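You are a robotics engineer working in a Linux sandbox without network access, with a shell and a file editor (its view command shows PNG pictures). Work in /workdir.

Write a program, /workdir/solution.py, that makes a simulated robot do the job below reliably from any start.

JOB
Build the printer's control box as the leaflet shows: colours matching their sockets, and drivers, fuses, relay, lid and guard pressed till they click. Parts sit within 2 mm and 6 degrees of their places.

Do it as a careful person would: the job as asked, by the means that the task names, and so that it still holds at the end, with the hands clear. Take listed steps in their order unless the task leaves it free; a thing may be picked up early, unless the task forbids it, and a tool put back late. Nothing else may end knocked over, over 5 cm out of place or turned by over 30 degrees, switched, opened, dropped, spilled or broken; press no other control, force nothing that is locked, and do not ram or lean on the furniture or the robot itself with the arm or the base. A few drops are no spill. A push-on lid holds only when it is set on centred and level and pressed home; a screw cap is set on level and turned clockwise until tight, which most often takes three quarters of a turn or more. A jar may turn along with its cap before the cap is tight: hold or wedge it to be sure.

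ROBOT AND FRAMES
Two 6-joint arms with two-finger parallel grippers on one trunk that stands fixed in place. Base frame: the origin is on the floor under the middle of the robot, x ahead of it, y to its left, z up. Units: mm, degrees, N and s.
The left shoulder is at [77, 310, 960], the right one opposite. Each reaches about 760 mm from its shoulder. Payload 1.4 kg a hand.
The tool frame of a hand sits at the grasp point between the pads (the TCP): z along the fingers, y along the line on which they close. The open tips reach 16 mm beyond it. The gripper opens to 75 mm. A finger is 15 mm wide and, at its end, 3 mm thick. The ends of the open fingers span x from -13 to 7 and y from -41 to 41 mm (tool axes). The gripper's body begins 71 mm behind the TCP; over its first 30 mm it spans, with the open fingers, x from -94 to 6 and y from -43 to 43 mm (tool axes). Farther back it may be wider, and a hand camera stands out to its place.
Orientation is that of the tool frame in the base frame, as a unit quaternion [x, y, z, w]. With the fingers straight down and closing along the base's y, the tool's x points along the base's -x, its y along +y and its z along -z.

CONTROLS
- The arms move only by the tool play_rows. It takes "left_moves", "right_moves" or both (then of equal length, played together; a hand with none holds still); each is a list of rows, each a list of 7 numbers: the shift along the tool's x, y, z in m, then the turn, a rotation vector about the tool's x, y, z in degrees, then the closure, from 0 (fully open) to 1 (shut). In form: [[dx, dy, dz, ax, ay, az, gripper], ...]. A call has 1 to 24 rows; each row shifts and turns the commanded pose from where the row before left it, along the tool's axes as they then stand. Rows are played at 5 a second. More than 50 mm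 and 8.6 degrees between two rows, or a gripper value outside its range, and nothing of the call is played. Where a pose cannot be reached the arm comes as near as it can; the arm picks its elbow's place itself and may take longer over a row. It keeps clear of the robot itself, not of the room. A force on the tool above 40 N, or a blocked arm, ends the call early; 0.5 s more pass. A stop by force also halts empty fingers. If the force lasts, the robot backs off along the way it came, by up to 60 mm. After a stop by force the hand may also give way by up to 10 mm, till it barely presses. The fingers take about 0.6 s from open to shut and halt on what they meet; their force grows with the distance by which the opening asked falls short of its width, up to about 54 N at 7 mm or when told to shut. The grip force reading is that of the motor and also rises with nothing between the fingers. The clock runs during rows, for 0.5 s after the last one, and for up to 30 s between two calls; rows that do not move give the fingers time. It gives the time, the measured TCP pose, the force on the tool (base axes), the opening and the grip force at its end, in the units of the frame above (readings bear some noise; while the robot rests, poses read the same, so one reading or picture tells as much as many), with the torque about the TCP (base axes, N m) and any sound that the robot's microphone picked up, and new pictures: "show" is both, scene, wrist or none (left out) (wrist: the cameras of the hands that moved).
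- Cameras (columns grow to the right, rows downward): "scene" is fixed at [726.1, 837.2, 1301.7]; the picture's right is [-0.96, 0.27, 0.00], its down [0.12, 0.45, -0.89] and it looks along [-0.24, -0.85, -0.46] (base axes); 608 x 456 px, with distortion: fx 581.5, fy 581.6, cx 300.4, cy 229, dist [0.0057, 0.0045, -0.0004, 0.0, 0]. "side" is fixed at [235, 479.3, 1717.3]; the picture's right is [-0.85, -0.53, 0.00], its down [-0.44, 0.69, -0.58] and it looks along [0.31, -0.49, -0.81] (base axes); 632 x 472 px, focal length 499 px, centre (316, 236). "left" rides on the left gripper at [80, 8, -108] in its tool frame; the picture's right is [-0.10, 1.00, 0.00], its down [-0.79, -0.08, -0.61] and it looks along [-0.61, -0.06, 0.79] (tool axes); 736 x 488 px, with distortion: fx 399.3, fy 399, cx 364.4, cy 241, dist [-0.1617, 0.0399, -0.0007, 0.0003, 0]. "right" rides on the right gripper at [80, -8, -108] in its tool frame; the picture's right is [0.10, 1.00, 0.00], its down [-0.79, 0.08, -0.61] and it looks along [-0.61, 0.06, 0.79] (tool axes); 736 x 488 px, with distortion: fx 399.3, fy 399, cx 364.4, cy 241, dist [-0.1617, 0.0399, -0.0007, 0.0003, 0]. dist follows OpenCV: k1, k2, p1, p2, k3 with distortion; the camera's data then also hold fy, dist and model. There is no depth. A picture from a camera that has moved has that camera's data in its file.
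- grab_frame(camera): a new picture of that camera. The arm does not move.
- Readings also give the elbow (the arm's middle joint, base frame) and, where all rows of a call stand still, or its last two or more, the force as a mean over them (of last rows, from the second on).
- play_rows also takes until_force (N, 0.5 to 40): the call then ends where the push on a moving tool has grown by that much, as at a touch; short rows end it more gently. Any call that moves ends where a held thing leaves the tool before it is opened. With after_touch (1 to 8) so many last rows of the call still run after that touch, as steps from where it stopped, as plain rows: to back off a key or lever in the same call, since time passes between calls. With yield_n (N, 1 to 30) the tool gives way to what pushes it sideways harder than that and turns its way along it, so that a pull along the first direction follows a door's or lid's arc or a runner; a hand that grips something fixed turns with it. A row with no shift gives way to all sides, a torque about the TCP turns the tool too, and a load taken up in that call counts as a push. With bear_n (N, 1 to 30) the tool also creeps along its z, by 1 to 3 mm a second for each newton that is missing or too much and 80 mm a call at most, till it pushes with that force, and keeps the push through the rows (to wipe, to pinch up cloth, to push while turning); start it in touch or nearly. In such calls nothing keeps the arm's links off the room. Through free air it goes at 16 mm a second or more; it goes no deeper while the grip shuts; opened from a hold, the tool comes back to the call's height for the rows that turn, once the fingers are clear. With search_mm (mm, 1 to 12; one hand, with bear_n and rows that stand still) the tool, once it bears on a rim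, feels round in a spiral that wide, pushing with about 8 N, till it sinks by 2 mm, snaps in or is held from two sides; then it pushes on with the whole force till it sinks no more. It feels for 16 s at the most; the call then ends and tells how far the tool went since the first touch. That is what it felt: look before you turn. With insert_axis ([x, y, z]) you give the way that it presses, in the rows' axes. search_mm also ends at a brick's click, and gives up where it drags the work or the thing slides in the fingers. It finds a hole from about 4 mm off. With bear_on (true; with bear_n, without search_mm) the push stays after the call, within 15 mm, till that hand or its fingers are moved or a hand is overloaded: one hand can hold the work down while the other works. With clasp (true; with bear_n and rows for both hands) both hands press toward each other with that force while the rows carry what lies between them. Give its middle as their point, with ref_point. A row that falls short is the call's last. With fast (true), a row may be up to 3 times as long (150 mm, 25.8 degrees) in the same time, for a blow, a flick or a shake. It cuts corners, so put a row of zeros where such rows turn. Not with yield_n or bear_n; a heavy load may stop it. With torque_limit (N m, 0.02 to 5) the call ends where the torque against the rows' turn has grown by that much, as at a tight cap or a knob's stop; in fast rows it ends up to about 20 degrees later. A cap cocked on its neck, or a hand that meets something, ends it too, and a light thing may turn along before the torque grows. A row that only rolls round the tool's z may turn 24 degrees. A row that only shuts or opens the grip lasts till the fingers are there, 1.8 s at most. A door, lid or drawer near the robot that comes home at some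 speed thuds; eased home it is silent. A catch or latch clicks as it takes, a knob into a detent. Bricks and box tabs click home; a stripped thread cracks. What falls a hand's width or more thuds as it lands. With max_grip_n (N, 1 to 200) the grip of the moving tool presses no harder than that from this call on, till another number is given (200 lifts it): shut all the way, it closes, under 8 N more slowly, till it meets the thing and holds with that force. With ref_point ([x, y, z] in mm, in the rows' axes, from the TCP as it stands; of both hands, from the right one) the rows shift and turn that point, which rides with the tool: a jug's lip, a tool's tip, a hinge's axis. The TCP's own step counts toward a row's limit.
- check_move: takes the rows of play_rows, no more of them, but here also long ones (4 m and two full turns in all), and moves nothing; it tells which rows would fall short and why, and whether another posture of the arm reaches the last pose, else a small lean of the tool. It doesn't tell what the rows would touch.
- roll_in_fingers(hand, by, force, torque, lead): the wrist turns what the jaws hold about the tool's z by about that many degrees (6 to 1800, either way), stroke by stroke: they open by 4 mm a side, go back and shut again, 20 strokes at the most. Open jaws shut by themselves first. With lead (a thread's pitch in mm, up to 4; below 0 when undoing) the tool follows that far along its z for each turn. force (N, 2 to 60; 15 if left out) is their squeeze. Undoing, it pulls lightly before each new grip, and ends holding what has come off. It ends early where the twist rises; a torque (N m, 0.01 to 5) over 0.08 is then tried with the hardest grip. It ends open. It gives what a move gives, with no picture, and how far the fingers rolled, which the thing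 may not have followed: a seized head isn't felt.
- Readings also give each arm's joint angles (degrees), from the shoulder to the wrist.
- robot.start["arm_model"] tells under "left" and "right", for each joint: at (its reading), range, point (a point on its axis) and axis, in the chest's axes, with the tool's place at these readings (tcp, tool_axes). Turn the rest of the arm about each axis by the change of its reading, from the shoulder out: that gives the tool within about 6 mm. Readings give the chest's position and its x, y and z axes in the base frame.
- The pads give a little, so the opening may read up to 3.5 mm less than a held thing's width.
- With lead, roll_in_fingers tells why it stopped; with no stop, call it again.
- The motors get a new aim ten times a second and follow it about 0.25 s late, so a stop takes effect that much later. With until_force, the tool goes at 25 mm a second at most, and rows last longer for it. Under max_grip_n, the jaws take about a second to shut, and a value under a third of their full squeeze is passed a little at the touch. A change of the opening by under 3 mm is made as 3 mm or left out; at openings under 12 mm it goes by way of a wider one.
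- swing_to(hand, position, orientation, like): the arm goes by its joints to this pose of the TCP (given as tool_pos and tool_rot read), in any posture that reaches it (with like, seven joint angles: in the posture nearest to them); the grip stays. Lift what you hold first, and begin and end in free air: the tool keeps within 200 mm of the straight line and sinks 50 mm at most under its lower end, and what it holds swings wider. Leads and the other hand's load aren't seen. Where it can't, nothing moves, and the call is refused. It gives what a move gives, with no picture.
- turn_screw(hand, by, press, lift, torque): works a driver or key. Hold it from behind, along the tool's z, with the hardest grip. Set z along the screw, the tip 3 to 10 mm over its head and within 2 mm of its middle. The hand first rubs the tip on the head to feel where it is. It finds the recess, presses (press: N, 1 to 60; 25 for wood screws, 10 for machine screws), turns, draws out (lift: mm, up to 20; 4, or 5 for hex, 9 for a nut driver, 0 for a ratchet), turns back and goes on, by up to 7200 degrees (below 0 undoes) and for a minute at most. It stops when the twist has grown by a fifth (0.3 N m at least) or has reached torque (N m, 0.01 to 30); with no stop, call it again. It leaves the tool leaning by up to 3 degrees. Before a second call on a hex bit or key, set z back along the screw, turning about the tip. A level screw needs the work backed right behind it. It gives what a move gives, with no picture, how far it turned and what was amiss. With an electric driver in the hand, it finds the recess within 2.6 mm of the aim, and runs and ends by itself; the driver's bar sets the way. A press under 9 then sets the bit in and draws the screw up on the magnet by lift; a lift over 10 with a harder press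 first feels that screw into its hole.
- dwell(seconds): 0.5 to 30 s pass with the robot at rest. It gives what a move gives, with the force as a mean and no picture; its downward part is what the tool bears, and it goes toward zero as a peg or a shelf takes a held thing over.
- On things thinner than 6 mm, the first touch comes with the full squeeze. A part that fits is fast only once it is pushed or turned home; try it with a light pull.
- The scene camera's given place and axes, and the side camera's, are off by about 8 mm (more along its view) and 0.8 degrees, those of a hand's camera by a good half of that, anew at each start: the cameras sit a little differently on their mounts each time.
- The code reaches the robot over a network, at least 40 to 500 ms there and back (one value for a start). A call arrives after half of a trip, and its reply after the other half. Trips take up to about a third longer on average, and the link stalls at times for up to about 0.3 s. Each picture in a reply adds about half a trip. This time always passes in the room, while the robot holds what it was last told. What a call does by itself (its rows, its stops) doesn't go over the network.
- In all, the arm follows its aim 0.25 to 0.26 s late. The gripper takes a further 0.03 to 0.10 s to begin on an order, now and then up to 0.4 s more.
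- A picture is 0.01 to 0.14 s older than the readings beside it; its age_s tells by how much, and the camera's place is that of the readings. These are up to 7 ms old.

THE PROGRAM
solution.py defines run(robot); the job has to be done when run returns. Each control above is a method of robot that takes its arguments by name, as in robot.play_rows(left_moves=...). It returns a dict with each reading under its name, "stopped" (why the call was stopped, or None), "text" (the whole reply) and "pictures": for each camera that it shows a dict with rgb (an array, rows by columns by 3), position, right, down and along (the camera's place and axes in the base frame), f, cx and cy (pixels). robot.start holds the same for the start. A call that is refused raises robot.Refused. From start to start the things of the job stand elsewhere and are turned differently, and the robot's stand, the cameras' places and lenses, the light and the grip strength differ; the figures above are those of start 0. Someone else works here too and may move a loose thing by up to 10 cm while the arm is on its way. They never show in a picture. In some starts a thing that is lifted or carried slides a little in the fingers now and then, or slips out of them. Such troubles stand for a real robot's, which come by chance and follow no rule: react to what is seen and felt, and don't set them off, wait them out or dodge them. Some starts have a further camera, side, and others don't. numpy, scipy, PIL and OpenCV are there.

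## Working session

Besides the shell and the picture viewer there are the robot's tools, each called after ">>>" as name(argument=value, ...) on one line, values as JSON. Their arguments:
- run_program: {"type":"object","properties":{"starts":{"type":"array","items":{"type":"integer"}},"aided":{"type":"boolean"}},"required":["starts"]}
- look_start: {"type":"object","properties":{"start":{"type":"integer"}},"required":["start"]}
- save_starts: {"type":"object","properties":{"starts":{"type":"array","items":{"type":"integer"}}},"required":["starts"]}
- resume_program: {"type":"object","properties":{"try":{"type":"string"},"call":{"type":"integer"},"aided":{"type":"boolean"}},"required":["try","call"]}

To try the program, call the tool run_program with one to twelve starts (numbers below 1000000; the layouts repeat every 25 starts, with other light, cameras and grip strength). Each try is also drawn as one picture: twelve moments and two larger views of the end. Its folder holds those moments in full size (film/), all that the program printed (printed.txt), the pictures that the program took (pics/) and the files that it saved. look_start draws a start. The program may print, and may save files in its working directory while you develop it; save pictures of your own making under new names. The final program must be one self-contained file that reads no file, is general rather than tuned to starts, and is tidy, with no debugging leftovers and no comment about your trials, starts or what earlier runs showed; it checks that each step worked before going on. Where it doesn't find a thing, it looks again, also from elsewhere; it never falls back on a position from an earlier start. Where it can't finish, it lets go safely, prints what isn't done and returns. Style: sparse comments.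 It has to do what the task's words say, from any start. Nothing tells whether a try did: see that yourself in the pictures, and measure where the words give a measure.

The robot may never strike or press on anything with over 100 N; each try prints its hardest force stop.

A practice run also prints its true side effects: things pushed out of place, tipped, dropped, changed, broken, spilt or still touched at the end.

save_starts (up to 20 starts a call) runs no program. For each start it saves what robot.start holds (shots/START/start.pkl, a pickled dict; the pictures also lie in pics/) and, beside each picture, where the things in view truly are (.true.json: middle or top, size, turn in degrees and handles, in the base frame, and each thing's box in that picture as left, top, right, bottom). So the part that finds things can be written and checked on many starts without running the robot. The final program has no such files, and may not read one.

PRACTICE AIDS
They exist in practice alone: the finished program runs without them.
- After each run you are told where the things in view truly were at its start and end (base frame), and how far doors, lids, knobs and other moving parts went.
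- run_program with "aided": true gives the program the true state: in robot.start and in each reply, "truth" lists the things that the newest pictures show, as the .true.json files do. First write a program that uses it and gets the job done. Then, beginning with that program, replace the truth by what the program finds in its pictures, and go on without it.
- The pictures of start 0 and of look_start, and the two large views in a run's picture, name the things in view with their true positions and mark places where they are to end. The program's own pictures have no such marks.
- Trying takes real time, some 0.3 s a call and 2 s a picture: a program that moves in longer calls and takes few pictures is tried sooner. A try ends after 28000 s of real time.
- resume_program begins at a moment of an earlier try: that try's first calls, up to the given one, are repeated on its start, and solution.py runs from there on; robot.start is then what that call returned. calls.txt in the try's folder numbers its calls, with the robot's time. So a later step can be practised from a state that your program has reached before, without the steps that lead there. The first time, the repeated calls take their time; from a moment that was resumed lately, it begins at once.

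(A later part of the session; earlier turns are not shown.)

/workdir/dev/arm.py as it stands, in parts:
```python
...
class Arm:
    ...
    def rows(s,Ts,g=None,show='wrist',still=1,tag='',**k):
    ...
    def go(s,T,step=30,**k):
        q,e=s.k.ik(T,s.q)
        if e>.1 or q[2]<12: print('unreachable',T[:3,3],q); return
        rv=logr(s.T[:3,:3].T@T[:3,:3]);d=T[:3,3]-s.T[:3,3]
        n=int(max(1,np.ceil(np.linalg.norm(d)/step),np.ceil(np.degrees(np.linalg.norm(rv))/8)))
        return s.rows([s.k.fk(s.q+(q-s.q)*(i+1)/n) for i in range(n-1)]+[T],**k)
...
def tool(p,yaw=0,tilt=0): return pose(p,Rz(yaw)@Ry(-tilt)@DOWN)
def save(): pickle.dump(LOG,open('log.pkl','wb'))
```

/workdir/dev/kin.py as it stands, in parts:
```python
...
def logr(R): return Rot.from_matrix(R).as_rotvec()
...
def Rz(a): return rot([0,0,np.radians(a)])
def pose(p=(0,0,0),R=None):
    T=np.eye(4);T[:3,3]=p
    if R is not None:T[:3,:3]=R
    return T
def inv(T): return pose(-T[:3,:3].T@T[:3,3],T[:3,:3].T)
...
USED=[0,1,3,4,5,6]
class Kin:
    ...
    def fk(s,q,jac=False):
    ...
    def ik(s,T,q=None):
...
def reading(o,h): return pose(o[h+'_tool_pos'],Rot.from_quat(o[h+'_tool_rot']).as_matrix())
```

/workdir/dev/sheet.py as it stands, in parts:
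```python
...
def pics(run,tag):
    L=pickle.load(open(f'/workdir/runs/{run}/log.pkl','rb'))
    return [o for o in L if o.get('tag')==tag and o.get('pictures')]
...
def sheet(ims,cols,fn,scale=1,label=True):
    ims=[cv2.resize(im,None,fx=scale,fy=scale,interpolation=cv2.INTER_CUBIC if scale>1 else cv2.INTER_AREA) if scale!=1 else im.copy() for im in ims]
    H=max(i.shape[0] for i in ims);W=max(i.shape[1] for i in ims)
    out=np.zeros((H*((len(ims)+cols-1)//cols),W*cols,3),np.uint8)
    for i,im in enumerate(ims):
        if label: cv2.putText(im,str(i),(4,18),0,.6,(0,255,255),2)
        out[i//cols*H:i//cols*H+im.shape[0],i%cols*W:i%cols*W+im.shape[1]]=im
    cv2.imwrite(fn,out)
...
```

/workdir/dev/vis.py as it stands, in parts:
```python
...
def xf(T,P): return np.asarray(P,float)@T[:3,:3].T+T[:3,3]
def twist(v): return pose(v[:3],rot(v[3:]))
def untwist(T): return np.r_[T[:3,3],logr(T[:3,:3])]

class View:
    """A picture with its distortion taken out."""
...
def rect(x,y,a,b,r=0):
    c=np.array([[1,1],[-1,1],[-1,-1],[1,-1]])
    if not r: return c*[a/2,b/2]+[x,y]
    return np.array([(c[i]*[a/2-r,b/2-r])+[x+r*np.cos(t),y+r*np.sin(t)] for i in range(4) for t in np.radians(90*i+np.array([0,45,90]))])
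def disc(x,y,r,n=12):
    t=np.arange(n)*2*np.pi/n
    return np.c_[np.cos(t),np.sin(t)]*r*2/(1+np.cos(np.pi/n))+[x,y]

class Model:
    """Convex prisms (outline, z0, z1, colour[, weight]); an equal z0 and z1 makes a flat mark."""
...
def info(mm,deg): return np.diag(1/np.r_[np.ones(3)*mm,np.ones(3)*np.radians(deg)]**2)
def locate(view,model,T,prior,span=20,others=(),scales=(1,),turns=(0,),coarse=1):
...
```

View /workdir/v/a.png

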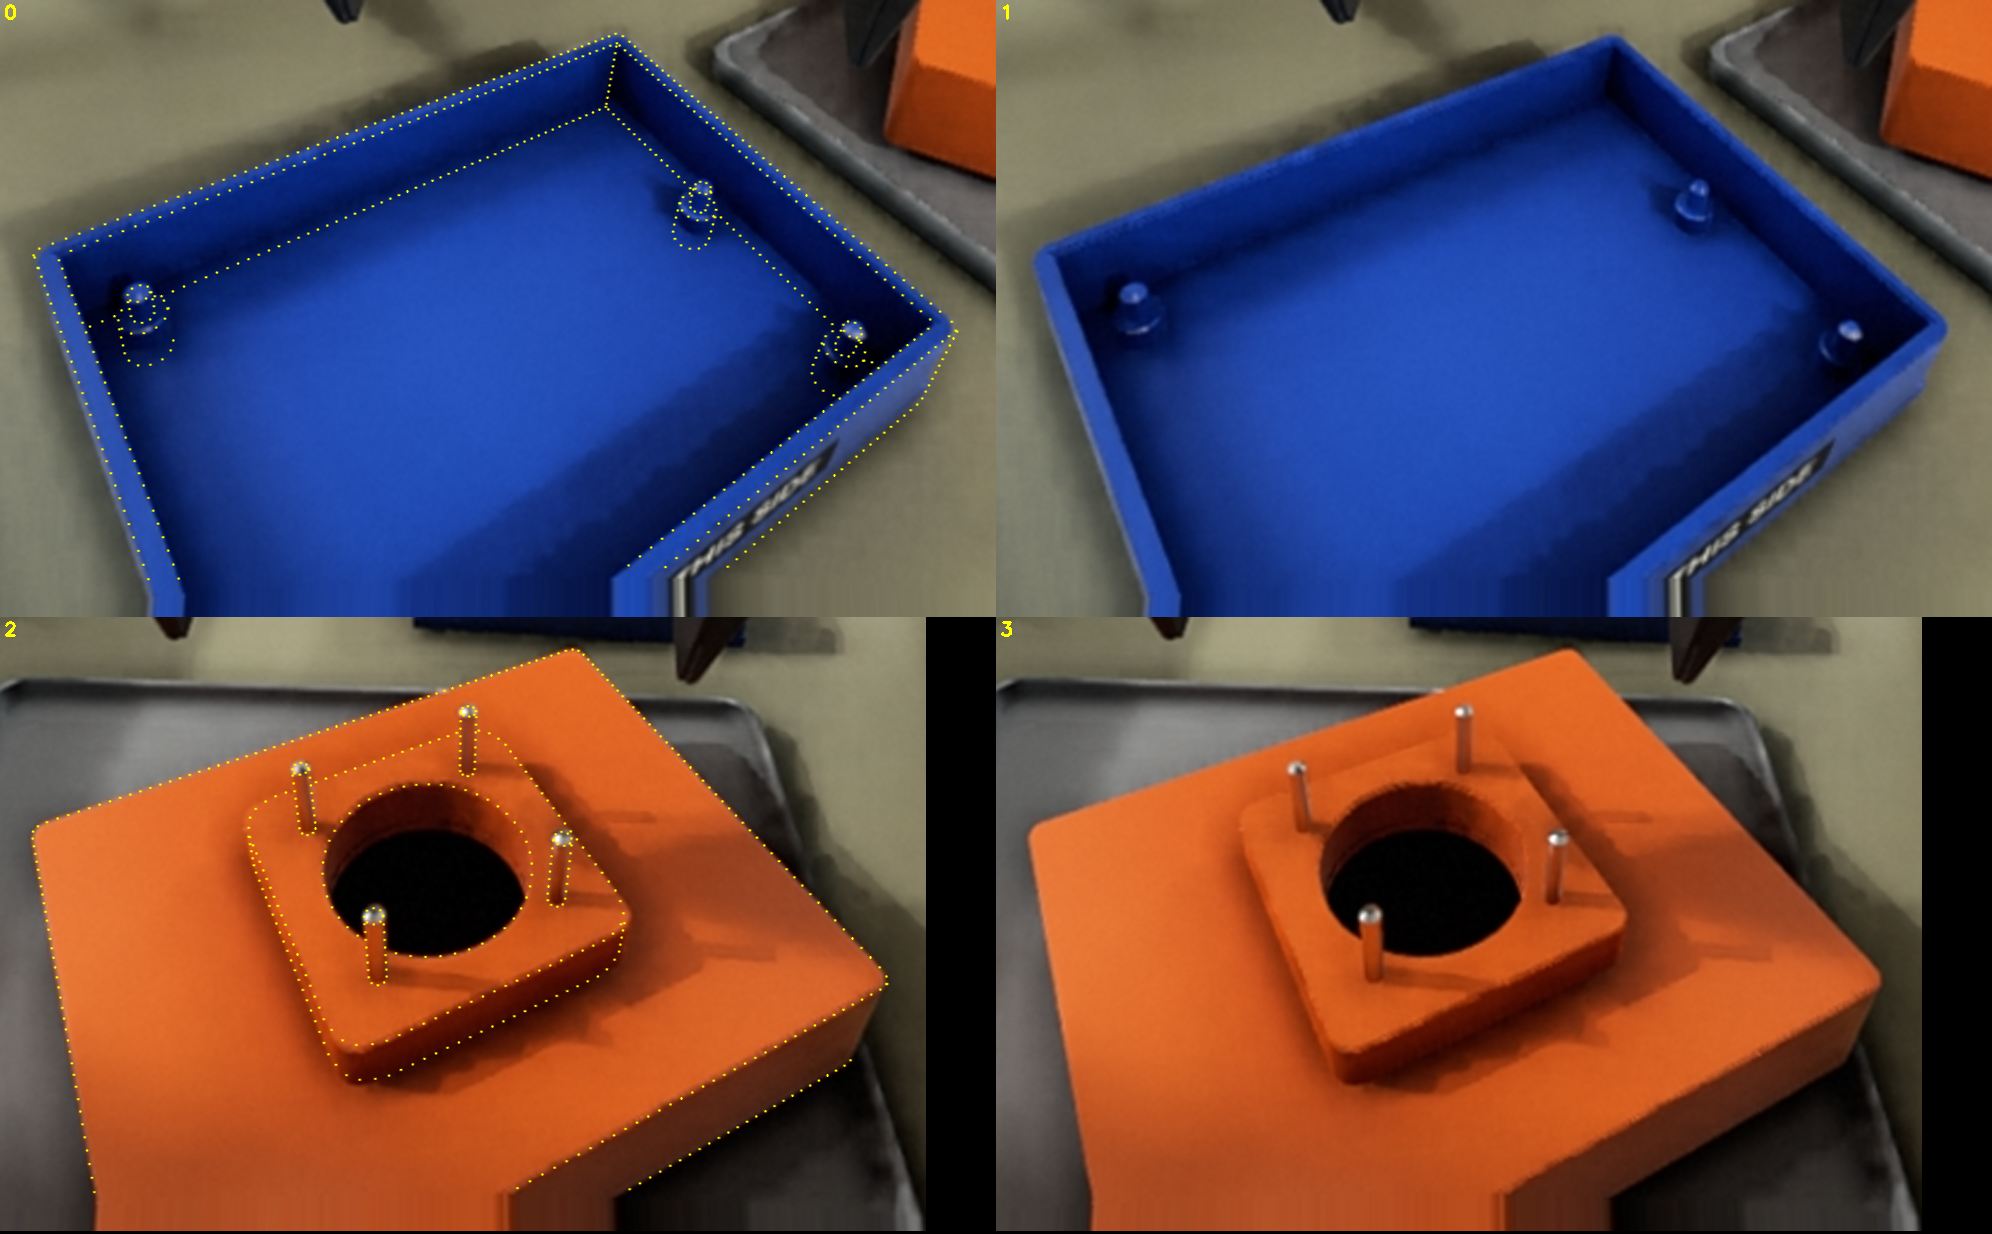

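```bash
cd /workdir; cat > dev/parts.py <<'E'
from vis import *
GREEN=(20,85,35);RED=(190,40,40);BLACK=(25,25,25);YELLOW=(215,185,50);BLUE=(30,75,185);GOLD=(200,170,100);DARK=(5,5,5);STEEL=(170,165,160)
ORANGE=(225,100,30);WHITE=(185,180,170)
HOLES=((-49.6,-35.7),(49.6,-35.7),(-49.6,35.7),(49.6,4))
def strip(x,y,l,c): return [(rect(x,y,4.65,l),1.6,9.1,c),(rect(x,y,1.55,l-3),9.1,9.1,DARK)]
def board():
    p=[(rect(0,0,109.8,81.8,2),0,1.6,GREEN)]
    for x,y in HOLES: p+=[(disc(x,y,3.95),1.6,1.6,GOLD),(disc(x,y,2.3),1.6,1.6,DARK)]
    for x in(-36,-12,12,36): p+=strip(x-6.35,21,22,RED)+strip(x+6.35,21,22,BLACK)
    p+=strip(-38,-20,18.5,RED)+strip(-20,-20,18.5,YELLOW)+strip(27,-20,16.5,BLUE)+strip(37,-20,16.5,BLUE)
    p+=[(rect(2,-9,20,13),1.6,21.6,DARK),(rect(2,-28,12,12),1.6,2.9,BLACK),(rect(50.8,-20,6.7,12),1.6,6.4,STEEL)]
    return p+[(disc(-50,y,2.9),1.6,8.6,STEEL,.3) for y in(6,-4)]
def case():
    p=[(rect(0,0,124,96),0,3,BLUE)]
    for s in(1,-1): p+=[(rect(0,s*46.5,124,3),3,22,BLUE),(rect(s*60.5,0,3,90),3,22,BLUE)]
    for x,y in HOLES: p+=[(disc(x,y,3.8),3,11,BLUE),(disc(x,y,1.8,8),11,16.4,BLUE)]
    return p
def lid():
    p=[(rect(0,0,124,96,2),6,30,ORANGE),(rect(0,0,52,52,6),30,40,ORANGE),(disc(0,0,18,24),40,40,(120,45,10))]
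    return p+[(disc(a,b,1.4,8),40,55,STEEL) for a in(16,-16) for b in(16,-16)]
BOARD=Model(board(),2);CASE=Model(case(),2);LID=Model(lid(),2)
E
cat > dev/t6.py <<'E'
import sys,time;sys.path.insert(0,'/workdir/dev')
from ba import *;from parts import *
st=pickle.load(open('shots/6/start.pkl','rb'));k=Kin(st,'left')
L=[o for o in pickle.load(open('runs/004_start6/log.pkl','rb')) if o.get('pictures') and o['hand']=='left' and o['tag'] in('fric','board')]
W=pose([387,133,754],Rz(-88));D=[]
for o in L:
    v=View(o['pictures']['left']);T=inv(v.given)@W@twist(np.array([-7,-5,-7,-4.8/57,.8/57,4.2/57]))
    T,H,sc,E=locate(v,BOARD,T,info(20,5),24,scales=(.96,1,1.04),coarse=2)
    D.append(dict(tag=o['tag'],q=np.array(o['left_joint angles'])[USED],qc=o['qcmd'],M=reading(o,'left'),given=v.given,T=T,H=H,sc=sc))
pickle.dump(D,open('v/cal6.pkl','wb'))
for d in D:
    E=inv(d['M'])@d['given'];tool=W@inv(d['T'])@inv(E)
    q=k.ik(tool,d['q'])[0];qm=k.ik(d['M'],d['q'])[0]
    print(d['tag'],'%.2f'%d['sc'],d['qc']-d['q'],q-qm,tool[:3,3]-d['M'][:3,3])
print(E)
E
time python3 dev/t6.py
```

```text
fric 0.73 [-0.33  0.99 -0.54 -0.84 -0.3  -0.81] [ 2.05 -5.55  7.48 -6.79  1.57 -2.47] [-5.43 -6.38  5.02]
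fric 0.73 [-0.03  1.29 -0.74 -0.54 -0.1  -0.61] [ 2.06 -5.61  7.56 -6.84  1.59 -2.42] [-5.55 -6.39  5.1 ]
fric 0.70 [ 0.07  1.29 -0.94 -0.24  0.1  -0.31] [ 1.78 -5.46  7.35 -6.69  1.4  -2.5 ] [-4.66 -5.14  5.07]
fric 0.71 [ 0.27  1.49 -1.24  0.06  0.4  -0.01] [ 1.68 -5.42  7.23 -6.58  1.35 -2.57] [-4.3  -4.69  5.36]
fric 0.72 [ 0.47  1.39 -1.14  0.36  0.6   0.29] [ 1.73 -5.61  7.6  -6.93  1.35 -2.51] [-4.52 -4.97  5.11]
fric 0.71 [ 0.47  1.69 -1.44  0.66  0.8   0.59] [ 1.79 -5.63  7.62 -6.95  1.41 -2.5 ] [-4.58 -5.23  5.22]
fric 0.72 [ 0.37  1.59 -1.34  0.86  0.5   0.79] [ 1.76 -5.71  7.75 -7.06  1.4  -2.51] [-4.57 -5.07  5.35]
fric 0.71 [ 0.47  1.39 -1.14  0.66  0.7   0.79] [ 1.73 -5.71  7.8  -7.14  1.31 -2.57] [-4.41 -5.14  5.19]
fric 0.73 [ 0.37  1.69 -1.44  0.86  0.6   0.69] [ 1.79 -5.47  7.46 -6.89  1.36 -2.5 ] [-4.26 -5.52  4.98]
fric 0.71 [ 0.47  1.39 -0.94  0.66  0.7   0.69] [ 1.81 -5.58  7.66 -7.07  1.39 -2.48] [-4.21 -5.66  4.98]
fric 0.72 [ 0.47  1.49 -1.14  0.76  0.6   0.89] [ 1.84 -5.62  7.7  -7.12  1.38 -2.45] [-4.29 -5.88  5.02]
fric 0.73 [ 0.17  0.99 -0.84  0.36  0.4   0.49] [ 1.79 -5.47  7.51 -6.88  1.32 -2.52] [-4.37 -5.66  4.91]
fric 0.70 [-0.03  0.69 -0.44  0.06  0.1   0.19] [ 1.83 -5.53  7.63 -6.99  1.3  -2.53] [-4.57 -5.9   4.8 ]
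fric 0.72 [-0.13  0.39 -0.14 -0.24 -0.2  -0.01] [ 2.12 -5.52  7.59 -6.91  1.44 -2.44] [-5.44 -7.32  4.87]
fric 0.72 [-0.43  0.09  0.06 -0.44 -0.4  -0.31] [ 2.13 -5.46  7.49 -6.82  1.47 -2.42] [-5.43 -7.37  4.89]
fric 0.72 [-0.43 -0.21  0.36 -0.64 -0.5  -0.61] [ 2.16 -5.47  7.5  -6.84  1.58 -2.38] [-5.28 -7.35  4.97]
fric 0.72 [-0.43 -0.51  0.66 -0.84 -0.7  -0.91] [ 2.15 -5.48  7.56 -6.88  1.63 -2.38] [-5.3  -7.17  4.84]
fric 0.72 [-0.63 -0.81  1.06 -1.14 -0.8  -0.91] [ 2.12 -5.51  7.53 -6.83  1.59 -2.38] [-5.27 -7.07  5.07]
fric 0.70 [-0.23 -1.11  1.36 -1.14 -0.6  -1.01] [ 2.09 -5.54  7.65 -6.95  1.64 -2.38] [-5.16 -6.81  4.81]
fric 0.71 [-0.43 -1.31  0.76 -0.64 -0.7  -1.01] [ 2.07 -5.41  7.45 -6.81  1.6  -2.41] [-5.01 -6.75  4.77]
fric 0.71 [-0.43 -1.71  1.06 -0.94 -0.8  -1.01] [ 2.05 -5.55  7.72 -7.01  1.57 -2.47] [-5.25 -6.6   4.65]
fric 0.71 [-0.23 -1.91  1.36 -1.14 -0.5  -0.81] [ 2.   -5.48  7.59 -6.93  1.58 -2.49] [-4.87 -6.32  4.65]
fric 0.72 [-0.33 -2.11  1.16 -0.94 -0.5  -0.81] [ 2.05 -5.54  7.64 -6.94  1.69 -2.43] [-5.08 -6.32  4.78]
fric 0.71 [-0.33 -2.11  1.06 -1.04 -0.5  -0.71] [ 2.03 -5.49  7.59 -6.89  1.68 -2.44] [-5.09 -6.16  4.62]
fric 0.72 [-0.43 -1.91  0.96 -0.84 -0.8  -0.71] [ 1.99 -5.55  7.62 -6.88  1.63 -2.52] [-5.21 -5.88  4.92]
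fric 0.71 [-0.43 -2.11  1.06 -0.94 -0.8  -0.71] [ 1.94 -5.47  7.51 -6.82  1.58 -2.59] [-4.95 -5.72  4.8 ]
fric 0.71 [-0.33 -2.31  1.46 -1.34 -0.7  -0.61] [ 2.02 -5.27  7.13 -6.49  1.71 -2.49] [-4.75 -6.15  4.95]
fric 0.73 [-0.53 -2.01  1.06 -0.94 -0.9  -0.81] [ 2.05 -5.45  7.41 -6.72  1.76 -2.51] [-5.11 -6.06  5.  ]
fric 0.71 [-0.43 -2.31  1.36 -1.14 -0.6  -0.81] [ 1.9  -5.53  7.54 -6.83  1.62 -2.61] [-4.98 -5.37  4.94]
fric 0.73 [-0.33 -2.01  1.06 -0.94 -0.8  -0.71] [ 1.89 -5.55  7.51 -6.77  1.63 -2.62] [-4.97 -5.3   5.27]
fric 0.73 [-0.43 -2.21  1.26 -1.14 -0.7  -0.71] [ 1.89 -5.36  7.17 -6.47  1.63 -2.65] [-4.83 -5.36  5.27]
fric 0.74 [-0.03 -1.91  0.96 -0.84 -0.4  -0.41] [ 1.91 -5.5   7.37 -6.64  1.67 -2.6 ] [-4.98 -5.34  5.35]
fric 0.71 [ 0.07 -1.61  0.66 -0.54 -0.2  -0.11] [ 1.76 -5.46  7.32 -6.61  1.66 -2.62] [-4.45 -4.4   5.37]
fric 0.73 [ 0.27 -1.31  0.36 -0.24  0.1   0.09] [ 1.6  -5.49  7.41 -6.72  1.54 -2.7 ] [-4.17 -3.6   5.15]
fric 0.71 [ 0.47 -1.01 -0.04  0.06  0.4   0.39] [ 1.56 -5.49  7.41 -6.71  1.52 -2.73] [-4.07 -3.4   5.21]
fric 0.74 [ 0.47 -0.71 -0.34  0.36  0.6   0.69] [ 1.64 -5.54  7.48 -6.78  1.53 -2.62] [-4.32 -3.97  5.26]
fric 0.72 [ 0.37 -0.31 -0.64  0.66  0.5   0.59] [ 1.59 -5.42  7.25 -6.63  1.41 -2.71] [-3.94 -4.01  5.44]
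fric 0.73 [ 0.47 -0.11 -0.84  0.86  0.7   0.69] [ 1.66 -5.56  7.5  -6.81  1.53 -2.62] [-4.34 -4.02  5.35]
fric 0.72 [ 0.37  0.19 -1.14  0.76  0.4   0.59] [ 1.61 -5.38  7.25 -6.67  1.41 -2.7 ] [-3.97 -4.11  5.07]
fric 0.72 [ 0.47  0.49 -1.44  1.06  0.6   0.79] [ 1.67 -5.5   7.42 -6.8   1.45 -2.63] [-4.24 -4.34  5.2 ]
fric 0.72 [ 0.37  0.79 -1.24  0.96  0.4   0.59] [ 1.63 -5.55  7.5  -6.87  1.37 -2.64] [-4.22 -4.29  5.26]
board 0.70 [ 0.14 -1.13  0.78 -0.65  0.3   0.65] [ 1.89 -4.45  5.53 -5.63  1.31 -2.47] [-3.48 -5.53  4.71]
board 0.74 [-0.18  1.03  0.43 -1.06  0.3  -0.87] [ 2.   -5.17  7.07 -6.65  1.52 -2.46] [-4.8  -6.53  5.44]
board 0.63 [ 0.37 -0.48  0.6  -0.92  0.54  0.8 ] [ 2.19 -4.39  5.07 -4.9   1.98 -2.23] [-5.68 -5.7   9.83]
board 0.72 [ 0.46  1.11  0.42 -0.83 -0.51 -0.62] [ 1.8  -4.04  4.72 -5.04  1.9  -2.34] [ 0.43 -5.26  6.51]
board 0.71 [ 0.38  1.32  0.55 -0.97 -0.41  0.49] [ 1.72 -4.35  5.7  -5.76  2.01 -2.57] [ 0.26 -5.49  6.72]
board 0.65 [-0.36 -0.18  0.99 -1.28 -0.83 -0.76] [ 2.16 -4.13  4.51 -4.7   2.54 -2.59] [-2.13 -5.32 10.61]
board 0.70 [ 0.45  1.52  0.21 -0.63  0.69 -0.63] [ 1.85 -3.45  3.44 -4.33  1.97 -2.33] [ 3.29 -8.5   9.03]
board 0.68 [ 0.23  1.41  0.11 -0.91  0.59  0.74] [ 1.87 -3.15  3.26 -4.33  1.93 -2.51] [  2.99 -10.04   8.44]
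board 0.61 [-0.15 -0.43  0.74 -0.93 -0.8  -0.8 ] [ 1.8  -3.65  3.75 -4.79  2.43 -2.83] [ 3.71 -6.54  9.39]
board 0.70 [ 0.44  1.32 -0.15 -0.77  0.79 -0.74] [ 2.04 -3.02  2.39 -3.75  2.13 -2.15] [  4.9  -11.62  11.22]
board 0.65 [ 0.2   1.15  0.17 -0.91  0.59  0.91] [ 2.05 -2.81  2.22 -3.86  1.88 -2.26] [  4.02 -13.52  10.48]
board 0.65 [-0.07 -0.88  0.72 -0.69 -0.81 -0.69] [ 1.83 -3.26  3.25 -5.11  2.25 -2.58] [ 6.45 -9.74  7.54]
board 0.68 [-0.42  1.08  0.29 -1.16  0.4   0.99] [ 2.47 -4.33  4.83 -5.13  1.18 -2.18] [-6.23 -9.91  6.64]
board 0.73 [-0.04  1.02  0.57 -1.19  0.3  -0.73] [ 2.15 -4.82  5.86 -5.88  1.16 -2.36] [-5.86 -8.72  6.74]
board 0.61 [ 0.33 -0.28  0.54 -0.67  0.74  0.87] [ 2.65 -3.71  3.98 -3.91  1.43 -1.52] [ -6.2  -11.05   8.34]
board 0.67 [-0.38 -0.7   0.62 -0.31 -0.8   0.73] [ 2.81 -4.13  4.09 -5.07  1.34 -1.93] [ -4.54 -13.92   9.4 ]
board 0.69 [-0.26 -0.12  0.78 -0.86 -0.7  -0.94] [ 2.46 -4.45  4.29 -4.87  1.12 -2.04] [ -3.84 -11.55   9.43]
board 0.63 [ 0.31  1.06  0.26 -0.77  0.85  1.02] [ 2.77 -3.45  3.52 -4.42  0.63 -1.56] [ -3.37 -15.96   6.88]
[[  -0.1    -0.79   -0.61   79.43]
 [   1.     -0.08   -0.06    8.42]
 [   0.     -0.61    0.79 -108.13]
 [   0.      0.      0.      1.  ]]
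real	0m9.972s
user	0m10.120s
sys	0m0.348s
```

```bash
cd /workdir; cat > dev/t7.py <<'E'
import sys,time;sys.path.insert(0,'/workdir/dev')
from ba import *;from parts import *
from scipy.optimize import least_squares
st=pickle.load(open('shots/6/start.pkl','rb'));k=Kin(st,'left')
D=pickle.load(open('v/cal6.pkl','rb'));D=[d for i,d in enumerate(D) if d['tag']=='board' or i%8==0]
W0=pose([387,133,754],Rz(-88));E0=inv(D[-1]['M'])@D[-1]['given']
for d in D:
    d['qm']=k.ik(d['M'],d['q'])[0]
    T,J=k.fk(d['qm'],True);com=xf(T,[-44,0,-110]);d['lever']=(J[2]+np.cross(J[3:].T,com-T[:3,3])[:,2])*57.3/300
def model(x,d,use):
    q=d['qm']+x[:6]+use[0]*x[16:22]*np.clip((d['qc']-d['qm'])/.3,-1,1)+use[1]*x[22:28]*d['lever']+use[2]*x[28:34]*(d['qm']-[0,40,80,50,90,0])/57
    return k.fk(q)@E0@twist(np.r_[x[6:9],np.radians(x[9:12])])
for use in [(0,0,0),(1,0,0),(1,1,0),(1,0,1),(1,1,1)]:
    def f(x):
        W=W0@twist(np.r_[x[12:15],0,0,np.radians(x[15])])
        r=[untwist(inv(W)@model(x,d,use)@d['T'])*np.r_[2,2,2,300,300,300] for d in D]
        return np.r_[np.concatenate(r),x/np.r_[[4]*6,4,4,4,.5,.5,.5,.4,.4,.3,.4,[.3]*6,[3]*6,[1]*6]]
    s=least_squares(f,np.zeros(34));r=s.fun[:6*len(D)].reshape(-1,6)/np.r_[2,2,2,300/57,300/57,300/57]
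    print(use,'rms',r.std(0),'\n off',s.x[:6],'cam',s.x[6:12],'W',s.x[12:16],'\n bl',s.x[16:22],'sag',s.x[22:28],'gain',s.x[28:34])
E
time python3 dev/t7.py
```

```text
(0, 0, 0) rms [0.97 0.99 1.16 0.24 0.2  0.15] 
 off [ 2.2  -2.64  3.32 -5.53  1.63 -3.69] cam [ 0.88 -0.58 -6.15  0.35 -0.1  -0.05] W [ 1.79  3.72 -0.26 -1.55] 
 bl [0. 0. 0. 0. 0. 0.] sag [0. 0. 0. 0. 0. 0.] gain [0. 0. 0. 0. 0. 0.]
(1, 0, 0) rms [0.91 1.02 1.09 0.23 0.19 0.11] 
 off [ 2.22 -2.63  3.43 -5.64  1.65 -3.57] cam [ 1.08 -0.32 -6.37  0.34 -0.08 -0.05] W [ 1.76  3.63 -0.22 -1.44] 
 bl [-0.06  0.01 -0.1  -0.06 -0.1  -0.02] sag [0. 0. 0. 0. 0. 0.] gain [0. 0. 0. 0. 0. 0.]
(1, 1, 0) rms [0.63 0.46 0.59 0.32 0.27 0.12] 
 off [ 2.23 -6.05  2.78 -4.95  1.61 -3.65] cam [ 0.95 -3.24 -2.14  0.11 -0.07 -0.03] W [ 0.68  1.72  0.06 -1.53] 
 bl [-0.08  0.03 -0.01 -0.07 -0.1  -0.03] sag [-0.   -1.85 -1.36 -0.88 -7.24 -0.  ] gain [0. 0. 0. 0. 0. 0.]
(1, 0, 1) rms [0.28 0.31 0.43 0.25 0.23 0.11] 
 off [ 1.47 -3.87  4.56 -5.22  1.59 -3.71] cam [ 0.69 -3.43 -2.83  0.18 -0.07 -0.02] W [ 0.09  0.69  0.03 -1.6 ] 
 bl [-0.14  0.   -0.03 -0.06 -0.08  0.01] sag [-0. -0.  0.  0.  0.  0.] gain [ 1.64  0.4  -1.34 -1.6  -1.34 -0.17]
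(1, 1, 1) rms [0.29 0.32 0.45 0.23 0.22 0.1 ] 
 off [ 1.5  -2.68  3.33 -5.29  1.59 -3.7 ] cam [ 0.74 -3.03 -3.03  0.21 -0.08 -0.02] W [ 0.08  0.67  0.04 -1.59] 
 bl [-0.14  0.   -0.02 -0.05 -0.09  0.01] sag [ 0.    0.9  -1.76  3.37 -1.59 -0.  ] gain [ 1.57  0.8  -1.45 -2.21 -1.01 -0.16]
real	0m7.854s
user	0m7.966s
sys	0m0.060s
```

```bash
cd /workdir; cat > solution.py <<'E'
import sys; sys.path.insert(0,'/workdir/dev')
from arm import *
def run(robot):
    R=Arm(robot,'right');L=Arm(robot,'left')
    R.go(tool([300,-300,960]),show=None)
    rng=np.random.default_rng(0)
    for A,T in((L,tool([450,20,880],0,15)),(L,tool([380,280,880])),(R,tool([450,0,900],0,15))):
        A.go(T,show=None);q0=A.q.copy()
        for i in range(70):
            size=rng.choice([1.5,3,5]);n=int(rng.choice([1,2,4]))
            q=q0+rng.uniform(-1,1,6)*size;qa=A.q.copy()
            o=A.rows([A.k.fk(qa+(q-qa)*(j+1)/n) for j in range(n)],show=None,still=int(rng.choice([0,2])),tag='step') if np.linalg.norm(A.k.fk(q)[:3,3]-A.T[:3,3])/n<45 and np.degrees(np.linalg.norm(logr(A.k.fk(q)[:3,:3].T@A.T[:3,:3])))/n<8 else None
            if o: o['n']=n
        if A is L: A.go(tool([300,400,950]),show=None)
    # right camera looks at the left gripper
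    R.go(tool([380,-110,900],70,25),show=None)
    for yaw,tilt,p in((0,0,[420,30,830]),(-20,0,[420,30,830]),(-45,0,[420,30,830]),(-90,0,[420,30,830]),(-130,0,[420,30,830]),(30,0,[420,30,830]),(60,0,[420,30,830]),(0,30,[440,30,830])):
        for g in(0.,.8):
            L.go(tool(p,yaw,tilt),g=g,still=4,show=None)
            o=R.rows([],tag='lookL')
    L.go(tool([300,400,950]),g=0,show=None)
    for g in[0,.2,.4,.6,.8,1]:
        R.go(tool([440,40,900],0,10),g=g,still=4,tag='fing')
    save()
E
```

```text
(no output)
```

>>> run_program(starts=[0])

```text
start 0: the program ran to its end; ended at 317 s after 228 calls; force stops 0; side effects: none; picture: runs/005_start0/film.png
truly, at the start (base frame, mm): controller case middle [602.0, -50.0, 761.0], turned -179.0 degrees; main board middle [539.0, 133.0, 765.0], turned -90.0 degrees; case fan middle [564.0, -421.0, 759.0], turned -38.0 degrees; stepper driver middle [505.0, 274.0, 765.0], turned -90.0 degrees; stepper driver middle [505.0, 232.0, 765.0], turned -90.0 degrees; stepper driver middle [570.0, 273.0, 765.0], turned -90.0 degrees; stepper driver middle [570.0, 231.0, 765.0], turned -90.0 degrees; blade fuse middle [505.0, 321.0, 764.0], turned -90.0 degrees; blade fuse middle [570.0, 321.0, 764.0], turned -90.0 degrees; relay middle [524.0, -511.0, 758.0], turned -102.0 degrees; case lid middle [529.0, -210.0, 781.0], turned -91.0 degrees; fan guard middle [560.0, -313.0, 758.0], turned -135.0 degrees; lid tray middle [524.0, -288.0, 754.0], turned -91.0 degrees; board tray middle [535.0, 211.0, 755.0], turned -90.0 degrees
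truly, at the end (base frame, mm): controller case middle [602.0, -50.0, 761.0], turned -179.0 degrees; main board middle [539.0, 133.0, 765.0], turned -90.0 degrees; case fan middle [564.0, -421.0, 759.0], turned -38.0 degrees; stepper driver middle [505.0, 274.0, 765.0], turned -90.0 degrees; stepper driver middle [505.0, 232.0, 765.0], turned -90.0 degrees; stepper driver middle [570.0, 273.0, 765.0], turned -90.0 degrees; stepper driver middle [570.0, 231.0, 765.0], turned -90.0 degrees; blade fuse middle [505.0, 321.0, 764.0], turned -90.0 degrees; blade fuse middle [570.0, 321.0, 764.0], turned -90.0 degrees; relay middle [524.0, -511.0, 758.0], turned -102.0 degrees; case lid middle [529.0, -210.0, 781.0], turned -91.0 degrees; fan guard middle [560.0, -313.0, 758.0], turned -135.0 degrees; lid tray middle [524.0, -288.0, 754.0], turned -91.0 degrees; board tray middle [535.0, 211.0, 755.0], turned -90.0 degrees; soldering iron middle [775.0, -290.0, 789.0], turned -90.0 degrees; soldering iron cord middle [756.0, -228.0, 756.0]
truly, parts that move: brass insert slides from 0 (shut) to 3 (open) mm: 0 at the start, 0 to 0 on the way, 0 at the end
!! left hand out of reach, approached as far as the arm can row 5 (row 5: the arm would meet the other arm; short by 1.0 mm and 7.0 degrees)
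!! left hand out of reach, approached as far as the arm can row 1 (row 1: the arm would meet the other arm; short by 1.0 mm and 7.0 degrees)
!! left hand out of reach, approached as far as the arm can row 1 (row 1: joint 6 at its end (1 is at the shoulder); short by 1.0 mm and 5.0 degrees)
!! left hand out of reach, approached as far as the arm can row 14 (row 14: the arm would meet the robot's body; short by 3.0 mm and 0.0 degrees)
unreachable [440.  40. 900.] [40.76 70.77 10.88 88.   96.51 40.33]
unreachable [440.  40. 900.] [40.76 70.77 10.88 88.   96.51 40.33]
unreachable [440.  40. 900.] [40.76 70.77 10.88 88.   96.51 40.33]
unreachable [440.  40. 900.] [40.76 70.77 10.88 88.   96.51 40.33]
unreachable [440.  40. 900.] [40.76 70.77 10.88 88.   96.51 40.33]
unreachable [440.  40. 900.] [40.76 70.77 10.88 88.   96.51 40.33]
```

```bash
cd /workdir; cat > dev/t8.py <<'E'
import sys;sys.path.insert(0,'/workdir/dev')
from ba import *
L=pickle.load(open('runs/005_start0/log.pkl','rb'))
st=pickle.load(open('shots/0/start.pkl','rb'))
rows=[]
for a,b in zip(L,L[1:]):
    if b['tag']=='step' and a['hand']==b['hand']:
        h=b['hand'];qa=np.array(a[h+'_joint angles'])[USED];qb=np.array(b[h+'_joint angles'])[USED]
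        rows.append((h,b['cmd'][1,3]>200,b['n'],b['time']-a['time'],b['qcmd']-qa,b['qcmd']-qb,qb-qa))
for grp in(('left',False),('left',True),('right',False)):
    r=[x for x in rows if x[:2]==grp];print(grp,len(r))
    A=np.array([x[4] for x in r]);E=np.array([x[5] for x in r]);Mv=np.array([x[6] for x in r]);n=np.array([x[2] for x in r])
    for j in range(6):
        s=''
        for sg in(1,-1):
            for lo,hi in((.15,1),(1,2.5),(2.5,20)):
                m=(Mv[:,j]*sg>lo)&(Mv[:,j]*sg<=hi)
                s+=' %5.2f±%.2f(%2d)'%(E[m,j].mean(),E[m,j].std(),m.sum()) if m.sum() else '               '
            s+=' |'
        st_=np.abs(Mv[:,j])<=.15
        print('  J',j,s,'stuck',A[st_,j].min().round(2) if st_.any() else '',A[st_,j].max().round(2) if st_.any() else '')
P=pics('005_start0','lookL')
sheet([up(o) for o in P[:12]],4,'v/a.png',.65)
E
python3 dev/t8.py
```

```text
('left', False) 62
  J 0   0.39±0.12(10)  0.36±0.09( 7)  0.23±0.11(12) | -0.18±0.07(10) -0.14±0.13( 8)  0.01±0.21( 9) | stuck 0.14 0.6
  J 1   0.85±0.77(15)  1.42±0.20( 5)  0.67±0.00( 1) | -0.66±1.34(16) -2.06±0.34( 5) -1.98±0.00( 1) | stuck -2.16 1.07
  J 2   0.08±0.83(11)  0.81±0.19( 9)  0.53±0.37( 8) | -0.18±0.98(14) -0.92±0.16( 4) -1.00±0.48(10) | stuck -0.14 0.77
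  J 3   0.47±0.49(15)  0.59±0.28( 8)  0.43±0.16( 6) | -0.39±0.49(12) -0.68±0.78(10) -0.72±0.19( 6) | stuck -0.78 0.51
  J 4   0.61±0.53(10)  0.90±0.17( 8)  1.03±0.19( 3) | -0.54±0.46(11) -0.92±0.22( 8) -0.99±0.04( 3) | stuck -0.94 0.64
  J 5   0.55±0.33(16)  0.80±0.24( 8)  0.86±0.27( 5) | -0.51±0.29(14) -0.73±0.19( 9) -0.92±0.23( 5) | stuck -0.82 0.45
('left', True) 64
  J 0   0.43±0.08( 9)  0.42±0.07( 6)  0.33±0.10(13) | -0.15±0.11(10) -0.15±0.05(10) -0.14±0.06(10) | stuck -0.29 0.22
  J 1   1.16±0.19( 8)  1.14±0.15( 4)  1.06±0.22( 3) | -1.50±0.47( 8) -1.64±0.08( 6) -1.43±0.06( 2) | stuck -2.03 1.45
  J 2   0.34±0.47(11)  0.50±0.05( 6)  0.66±0.19( 5) | -0.65±0.62(15) -0.85±0.17( 5) -0.81±0.13( 4) | stuck -1.1 0.66
  J 3   0.49±0.36(14)  0.73±0.19( 9)  0.93±0.09( 4) | -0.43±0.44(16) -0.58±0.23(11) -0.65±0.09( 3) | stuck -0.47 0.73
  J 4   0.67±0.29(12)  0.76±0.09(10)  1.11±0.40( 3) | -0.81±0.40(10) -1.05±0.13( 5) -1.13±0.24( 7) | stuck -0.62 0.81
  J 5   0.47±0.29( 8)  0.88±0.16(10)  0.88±0.11( 4) | -0.44±0.20( 7) -0.53±0.12(10) -0.74±0.19( 5) | stuck -0.61 0.89
('right', False) 61
  J 0   0.44±0.09( 8)  0.36±0.08(10)  0.25±0.11(11) | -0.17±0.16(10) -0.19±0.10( 9) -0.04±0.16(11) | stuck -0.09 0.04
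  J 1   1.27±0.29( 7)  1.66±0.28( 5)  1.39±0.22( 4) | -1.56±0.68( 6) -1.75±0.04( 3) -1.71±0.24( 5) | stuck -2.14 1.56
  J 2   0.59±0.53( 8)  0.58±0.67( 6)  0.56±0.35(10) | -1.16±0.45( 3) -1.02±0.63(10) -0.91±0.52( 9) | stuck -1.23 1.08
  J 3   0.46±0.36(11)  0.81±0.31( 9)  0.63±0.60( 3) | -0.69±0.79(10) -1.11±0.39(10) -1.32±0.48( 3) | stuck -1.47 0.9
  J 4   0.44±0.43( 7)  0.77±0.11(10)  0.94±0.21( 9) | -0.50±0.45(11) -0.89±0.16( 7) -1.00±0.31( 8) | stuck -0.78 0.92
  J 5   0.55±0.52(11)  0.99±0.22( 8)  0.86±0.17( 6) | -0.77±0.32(10) -0.97±0.22(12) -1.19±0.29( 3) | stuck -0.77 0.45
```

View /workdir/v/a.png

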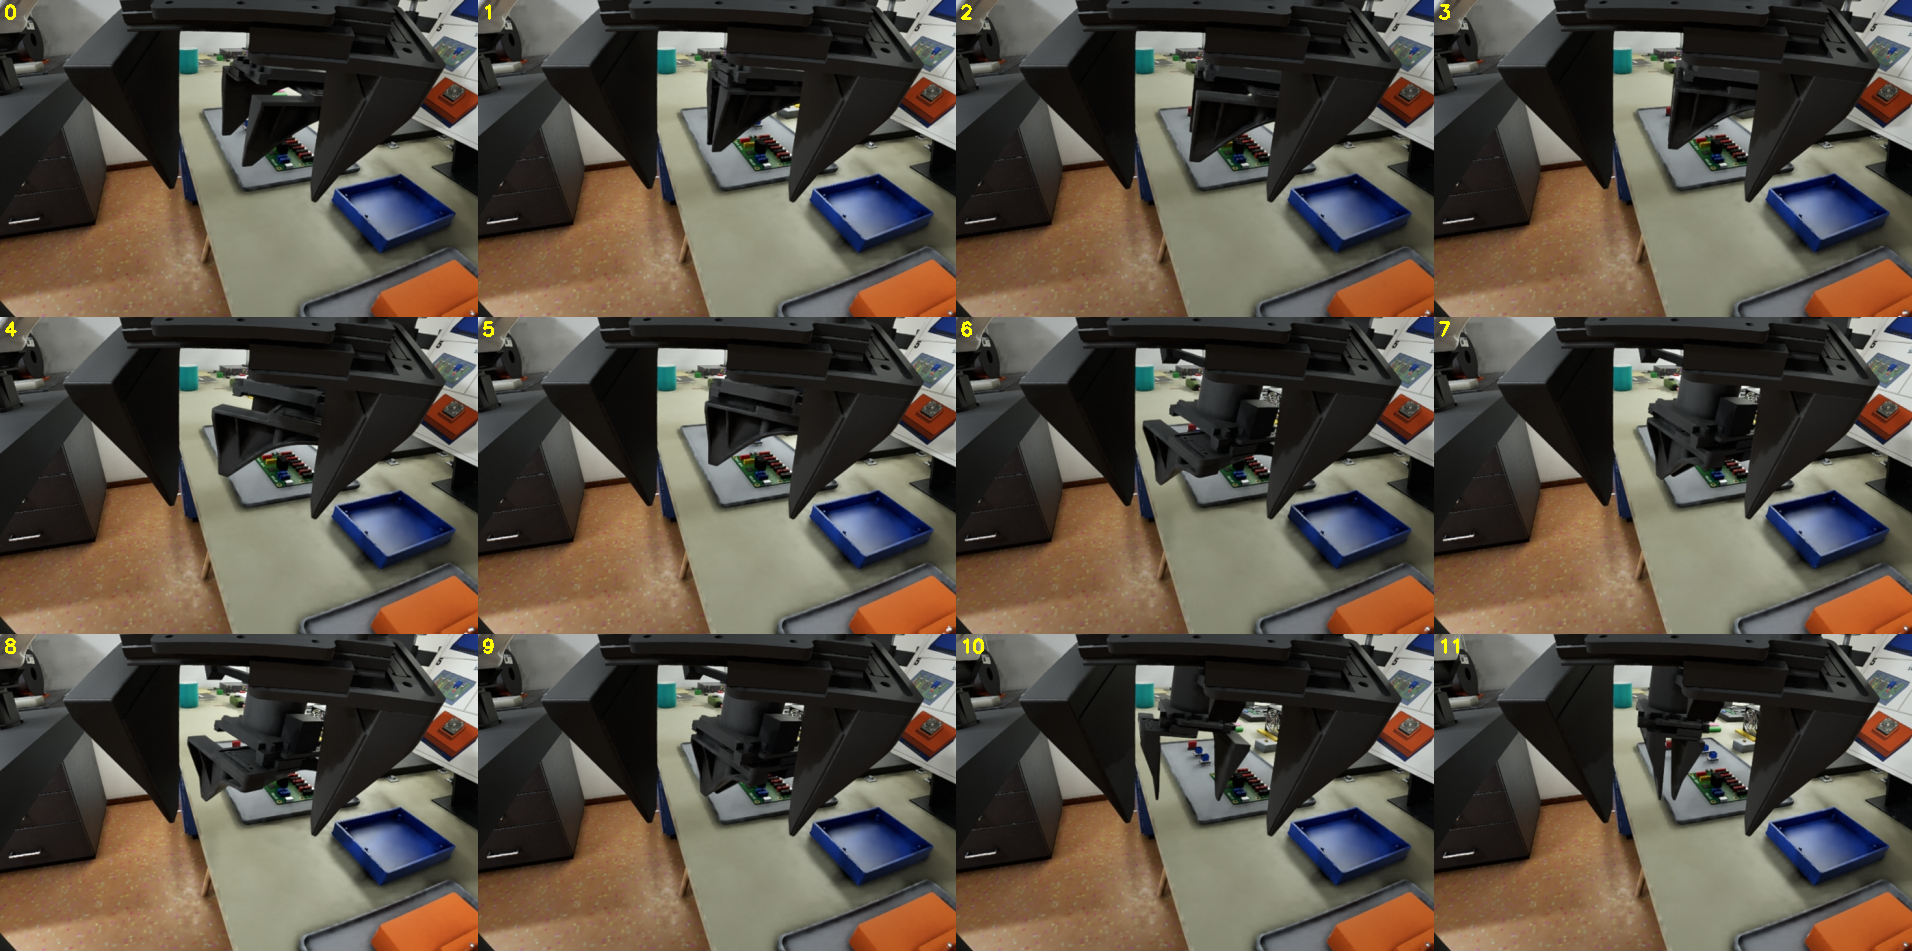

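```bash
cd /workdir; cat > solution.py <<'E'
import sys; sys.path.insert(0,'/workdir/dev')
from arm import *
def run(robot):
    R=Arm(robot,'right');A=Arm(robot,'left')
    R.go(tool([300,-300,960]),show=None)
    rng=np.random.default_rng(0)
    A.go(tool([450,20,850],0,15),show=None);q0=A.q.copy()
    def qm(): return A.k.ik(reading(A.o,'left'),A.q)[0]*0+A.qm()
    def play(qs,still=2): return A.rows([A.k.fk(q) for q in qs],show=None,still=still)
    f=np.array([.35,1.7,1,.8,.8,.8]);d=np.array([1,1,1,-1,1,1.])
    play([q0-d*2,q0-d*3.5]);play([q0-d*1.7,q0],0)
    for i in range(5):
        print('creep',A.o['time'],q0-qm(),reading(A.o,'left')[:3,3]);play([],1)
    for name,amp,seq,still in(('fast',1,[1,1,0],2),('mid',1,[1,1,.5,0],2),('slow',1,[1,1,.6,.3,.15,.07,0],2),('mid0',1,[1,1,.5,0],0),('big',1.6,[.5,1,1,.66,.33,0],2)):
        E=[];X=[]
        for i in range(12):
            q=q0+rng.uniform(-.3,.3,6)
            play([q-d*(2*f+.8)*amp*s for s in seq],still);E.append(q-qm());X.append(reading(A.o,'left')[:3,3]-A.T[:3,3])
        print(name,np.mean(E[1:],0),np.std(E[1:],0),np.mean(X[1:],0),np.std(X[1:],0))
    for name,seq in(('dither',[1.6,-1.5,1.4,-1.3,1.2,-1.1,1,-.9,0]),('dither2',[1.6,1.6,-1.4,-1.4,1.25,1.25,-1.15,-1.15,1.05,1.05,-1,-1,0])):
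        E=[];X=[]
        for i in range(10):
            q=q0+rng.uniform(-1,1,6)
            play([q+d*f*s for s in seq]);E.append(q-qm());X.append(reading(A.o,'left')[:3,3]-A.T[:3,3])
        print(name,np.mean(E[1:],0),np.std(E[1:],0),np.mean(X[1:],0),np.std(X[1:],0))
    for hold in(1,2):
      for a in(0,.15,.3,.45,.6,.9,1.3):
        out=[]
        for sg in(1,1,1,-1,-1,-1):
            qa=qm();play([qa+sg*d*(f+a)]*hold+[qa],1);out.append((qm()-qa)*d)
        out=np.array(out)
        print('pulse',hold,a,' | '.join(' '.join('%4.1f'%x for x in out[:,j]) for j in range(6)))
E
```

```text
(no output)
```

>>> run_program(starts=[0])

```text
start 0: the program crashed; ended at 13 s after 10 calls; force stops 0; side effects: none; picture: runs/006_start0/film.png
truly, at the start (base frame, mm): controller case middle [602.0, -50.0, 761.0], turned -179.0 degrees; main board middle [539.0, 133.0, 765.0], turned -90.0 degrees; case fan middle [564.0, -421.0, 759.0], turned -38.0 degrees; stepper driver middle [505.0, 274.0, 765.0], turned -90.0 degrees; stepper driver middle [505.0, 232.0, 765.0], turned -90.0 degrees; stepper driver middle [570.0, 273.0, 765.0], turned -90.0 degrees; stepper driver middle [570.0, 231.0, 765.0], turned -90.0 degrees; blade fuse middle [505.0, 321.0, 764.0], turned -90.0 degrees; blade fuse middle [570.0, 321.0, 764.0], turned -90.0 degrees; relay middle [524.0, -511.0, 758.0], turned -102.0 degrees; case lid middle [529.0, -210.0, 781.0], turned -91.0 degrees; fan guard middle [560.0, -313.0, 758.0], turned -135.0 degrees; lid tray middle [524.0, -288.0, 754.0], turned -91.0 degrees; board tray middle [535.0, 211.0, 755.0], turned -90.0 degrees
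truly, at the end (base frame, mm): controller case middle [602.0, -50.0, 761.0], turned -179.0 degrees; main board middle [539.0, 133.0, 765.0], turned -90.0 degrees; case fan middle [564.0, -421.0, 759.0], turned -38.0 degrees; stepper driver middle [505.0, 274.0, 765.0], turned -90.0 degrees; stepper driver middle [505.0, 232.0, 765.0], turned -90.0 degrees; stepper driver middle [570.0, 273.0, 765.0], turned -90.0 degrees; stepper driver middle [570.0, 231.0, 765.0], turned -90.0 degrees; blade fuse middle [505.0, 321.0, 764.0], turned -90.0 degrees; blade fuse middle [570.0, 321.0, 764.0], turned -90.0 degrees; relay middle [524.0, -511.0, 758.0], turned -102.0 degrees; case lid middle [529.0, -210.0, 781.0], turned -91.0 degrees; fan guard middle [560.0, -313.0, 758.0], turned -135.0 degrees; board tray middle [535.0, 211.0, 755.0], turned -90.0 degrees; lid tray middle [524.0, -288.0, 754.0], turned -91.0 degrees; brass insert middle [680.0, 290.0, 772.0], slid to 0.0 (shut 0.0, open 3.0); sensor block middle [680.0, 290.0, 761.0], turned -82.0 degrees
truly, parts that move: brass insert slides from 0 (shut) to 3 (open) mm: 0 at the start, 0 to 0 on the way, 0 at the end
creep 8.9 [ 0.21  0.65  0.49 -0.91  1.29  0.97] [448.6  19.  857.4]
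creep 9.7 [ 0.11  0.65  0.49 -0.61  0.79  0.47] [450.   18.8 857.4]
creep 10.5 [ 0.11  0.65  0.49 -0.61  0.79  0.47] [449.9  18.8 857.3]
creep 11.3 [ 0.11  0.65  0.49 -0.61  0.79  0.47] [449.9  18.9 857.2]
creep 12.0 [ 0.11  0.65  0.49 -0.61  0.79  0.47] [449.9  18.9 857.1]
Traceback (most recent call last):
  File "solution.py", line 18, in run
    play([q-d*(2*f+.8)*amp*s for s in seq],still);E.append(q-qm());X.append(reading(A.o,'left')[:3,3]-A.T[:3,3])
    ~~~~^^^^^^^^^^^^^^^^^^^^^^^^^^^^^^^^^^^^^^^^^
  File "solution.py", line 9, in play
    def play(qs,still=2): return A.rows([A.k.fk(q) for q in qs],show=None,still=still)
                                 ~~~~~~^^^^^^^^^^^^^^^^^^^^^^^^^^^^^^^^^^^^^^^^^^^^^^^
  File "/workdir/dev/arm.py", line 19, in rows
    o=s.r.play_rows(**{s.h+'_moves':rows[:24]},**kk); rows=rows[24:]
Refused: row 1 steps farther than a row can; nothing moved
```

```bash
cd /workdir; cat runs/006_start0/printed.txt
```

```text
creep 8.9 [ 0.21  0.65  0.49 -0.91  1.29  0.97] [448.6  19.  857.4]
creep 9.7 [ 0.11  0.65  0.49 -0.61  0.79  0.47] [450.   18.8 857.4]
creep 10.5 [ 0.11  0.65  0.49 -0.61  0.79  0.47] [449.9  18.8 857.3]
creep 11.3 [ 0.11  0.65  0.49 -0.61  0.79  0.47] [449.9  18.9 857.2]
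creep 12.0 [ 0.11  0.65  0.49 -0.61  0.79  0.47] [449.9  18.9 857.1]
Traceback (most recent call last):
  File "solution.py", line 18, in run
    play([q-d*(2*f+.8)*amp*s for s in seq],still);E.append(q-qm());X.append(reading(A.o,'left')[:3,3]-A.T[:3,3])
    ~~~~^^^^^^^^^^^^^^^^^^^^^^^^^^^^^^^^^^^^^^^^^
  File "solution.py", line 9, in play
    def play(qs,still=2): return A.rows([A.k.fk(q) for q in qs],show=None,still=still)
                                 ~~~~~~^^^^^^^^^^^^^^^^^^^^^^^^^^^^^^^^^^^^^^^^^^^^^^^
  File "/workdir/dev/arm.py", line 19, in rows
    o=s.r.play_rows(**{s.h+'_moves':rows[:24]},**kk); rows=rows[24:]
Refused: row 1 steps farther than a row can; nothing moved
```

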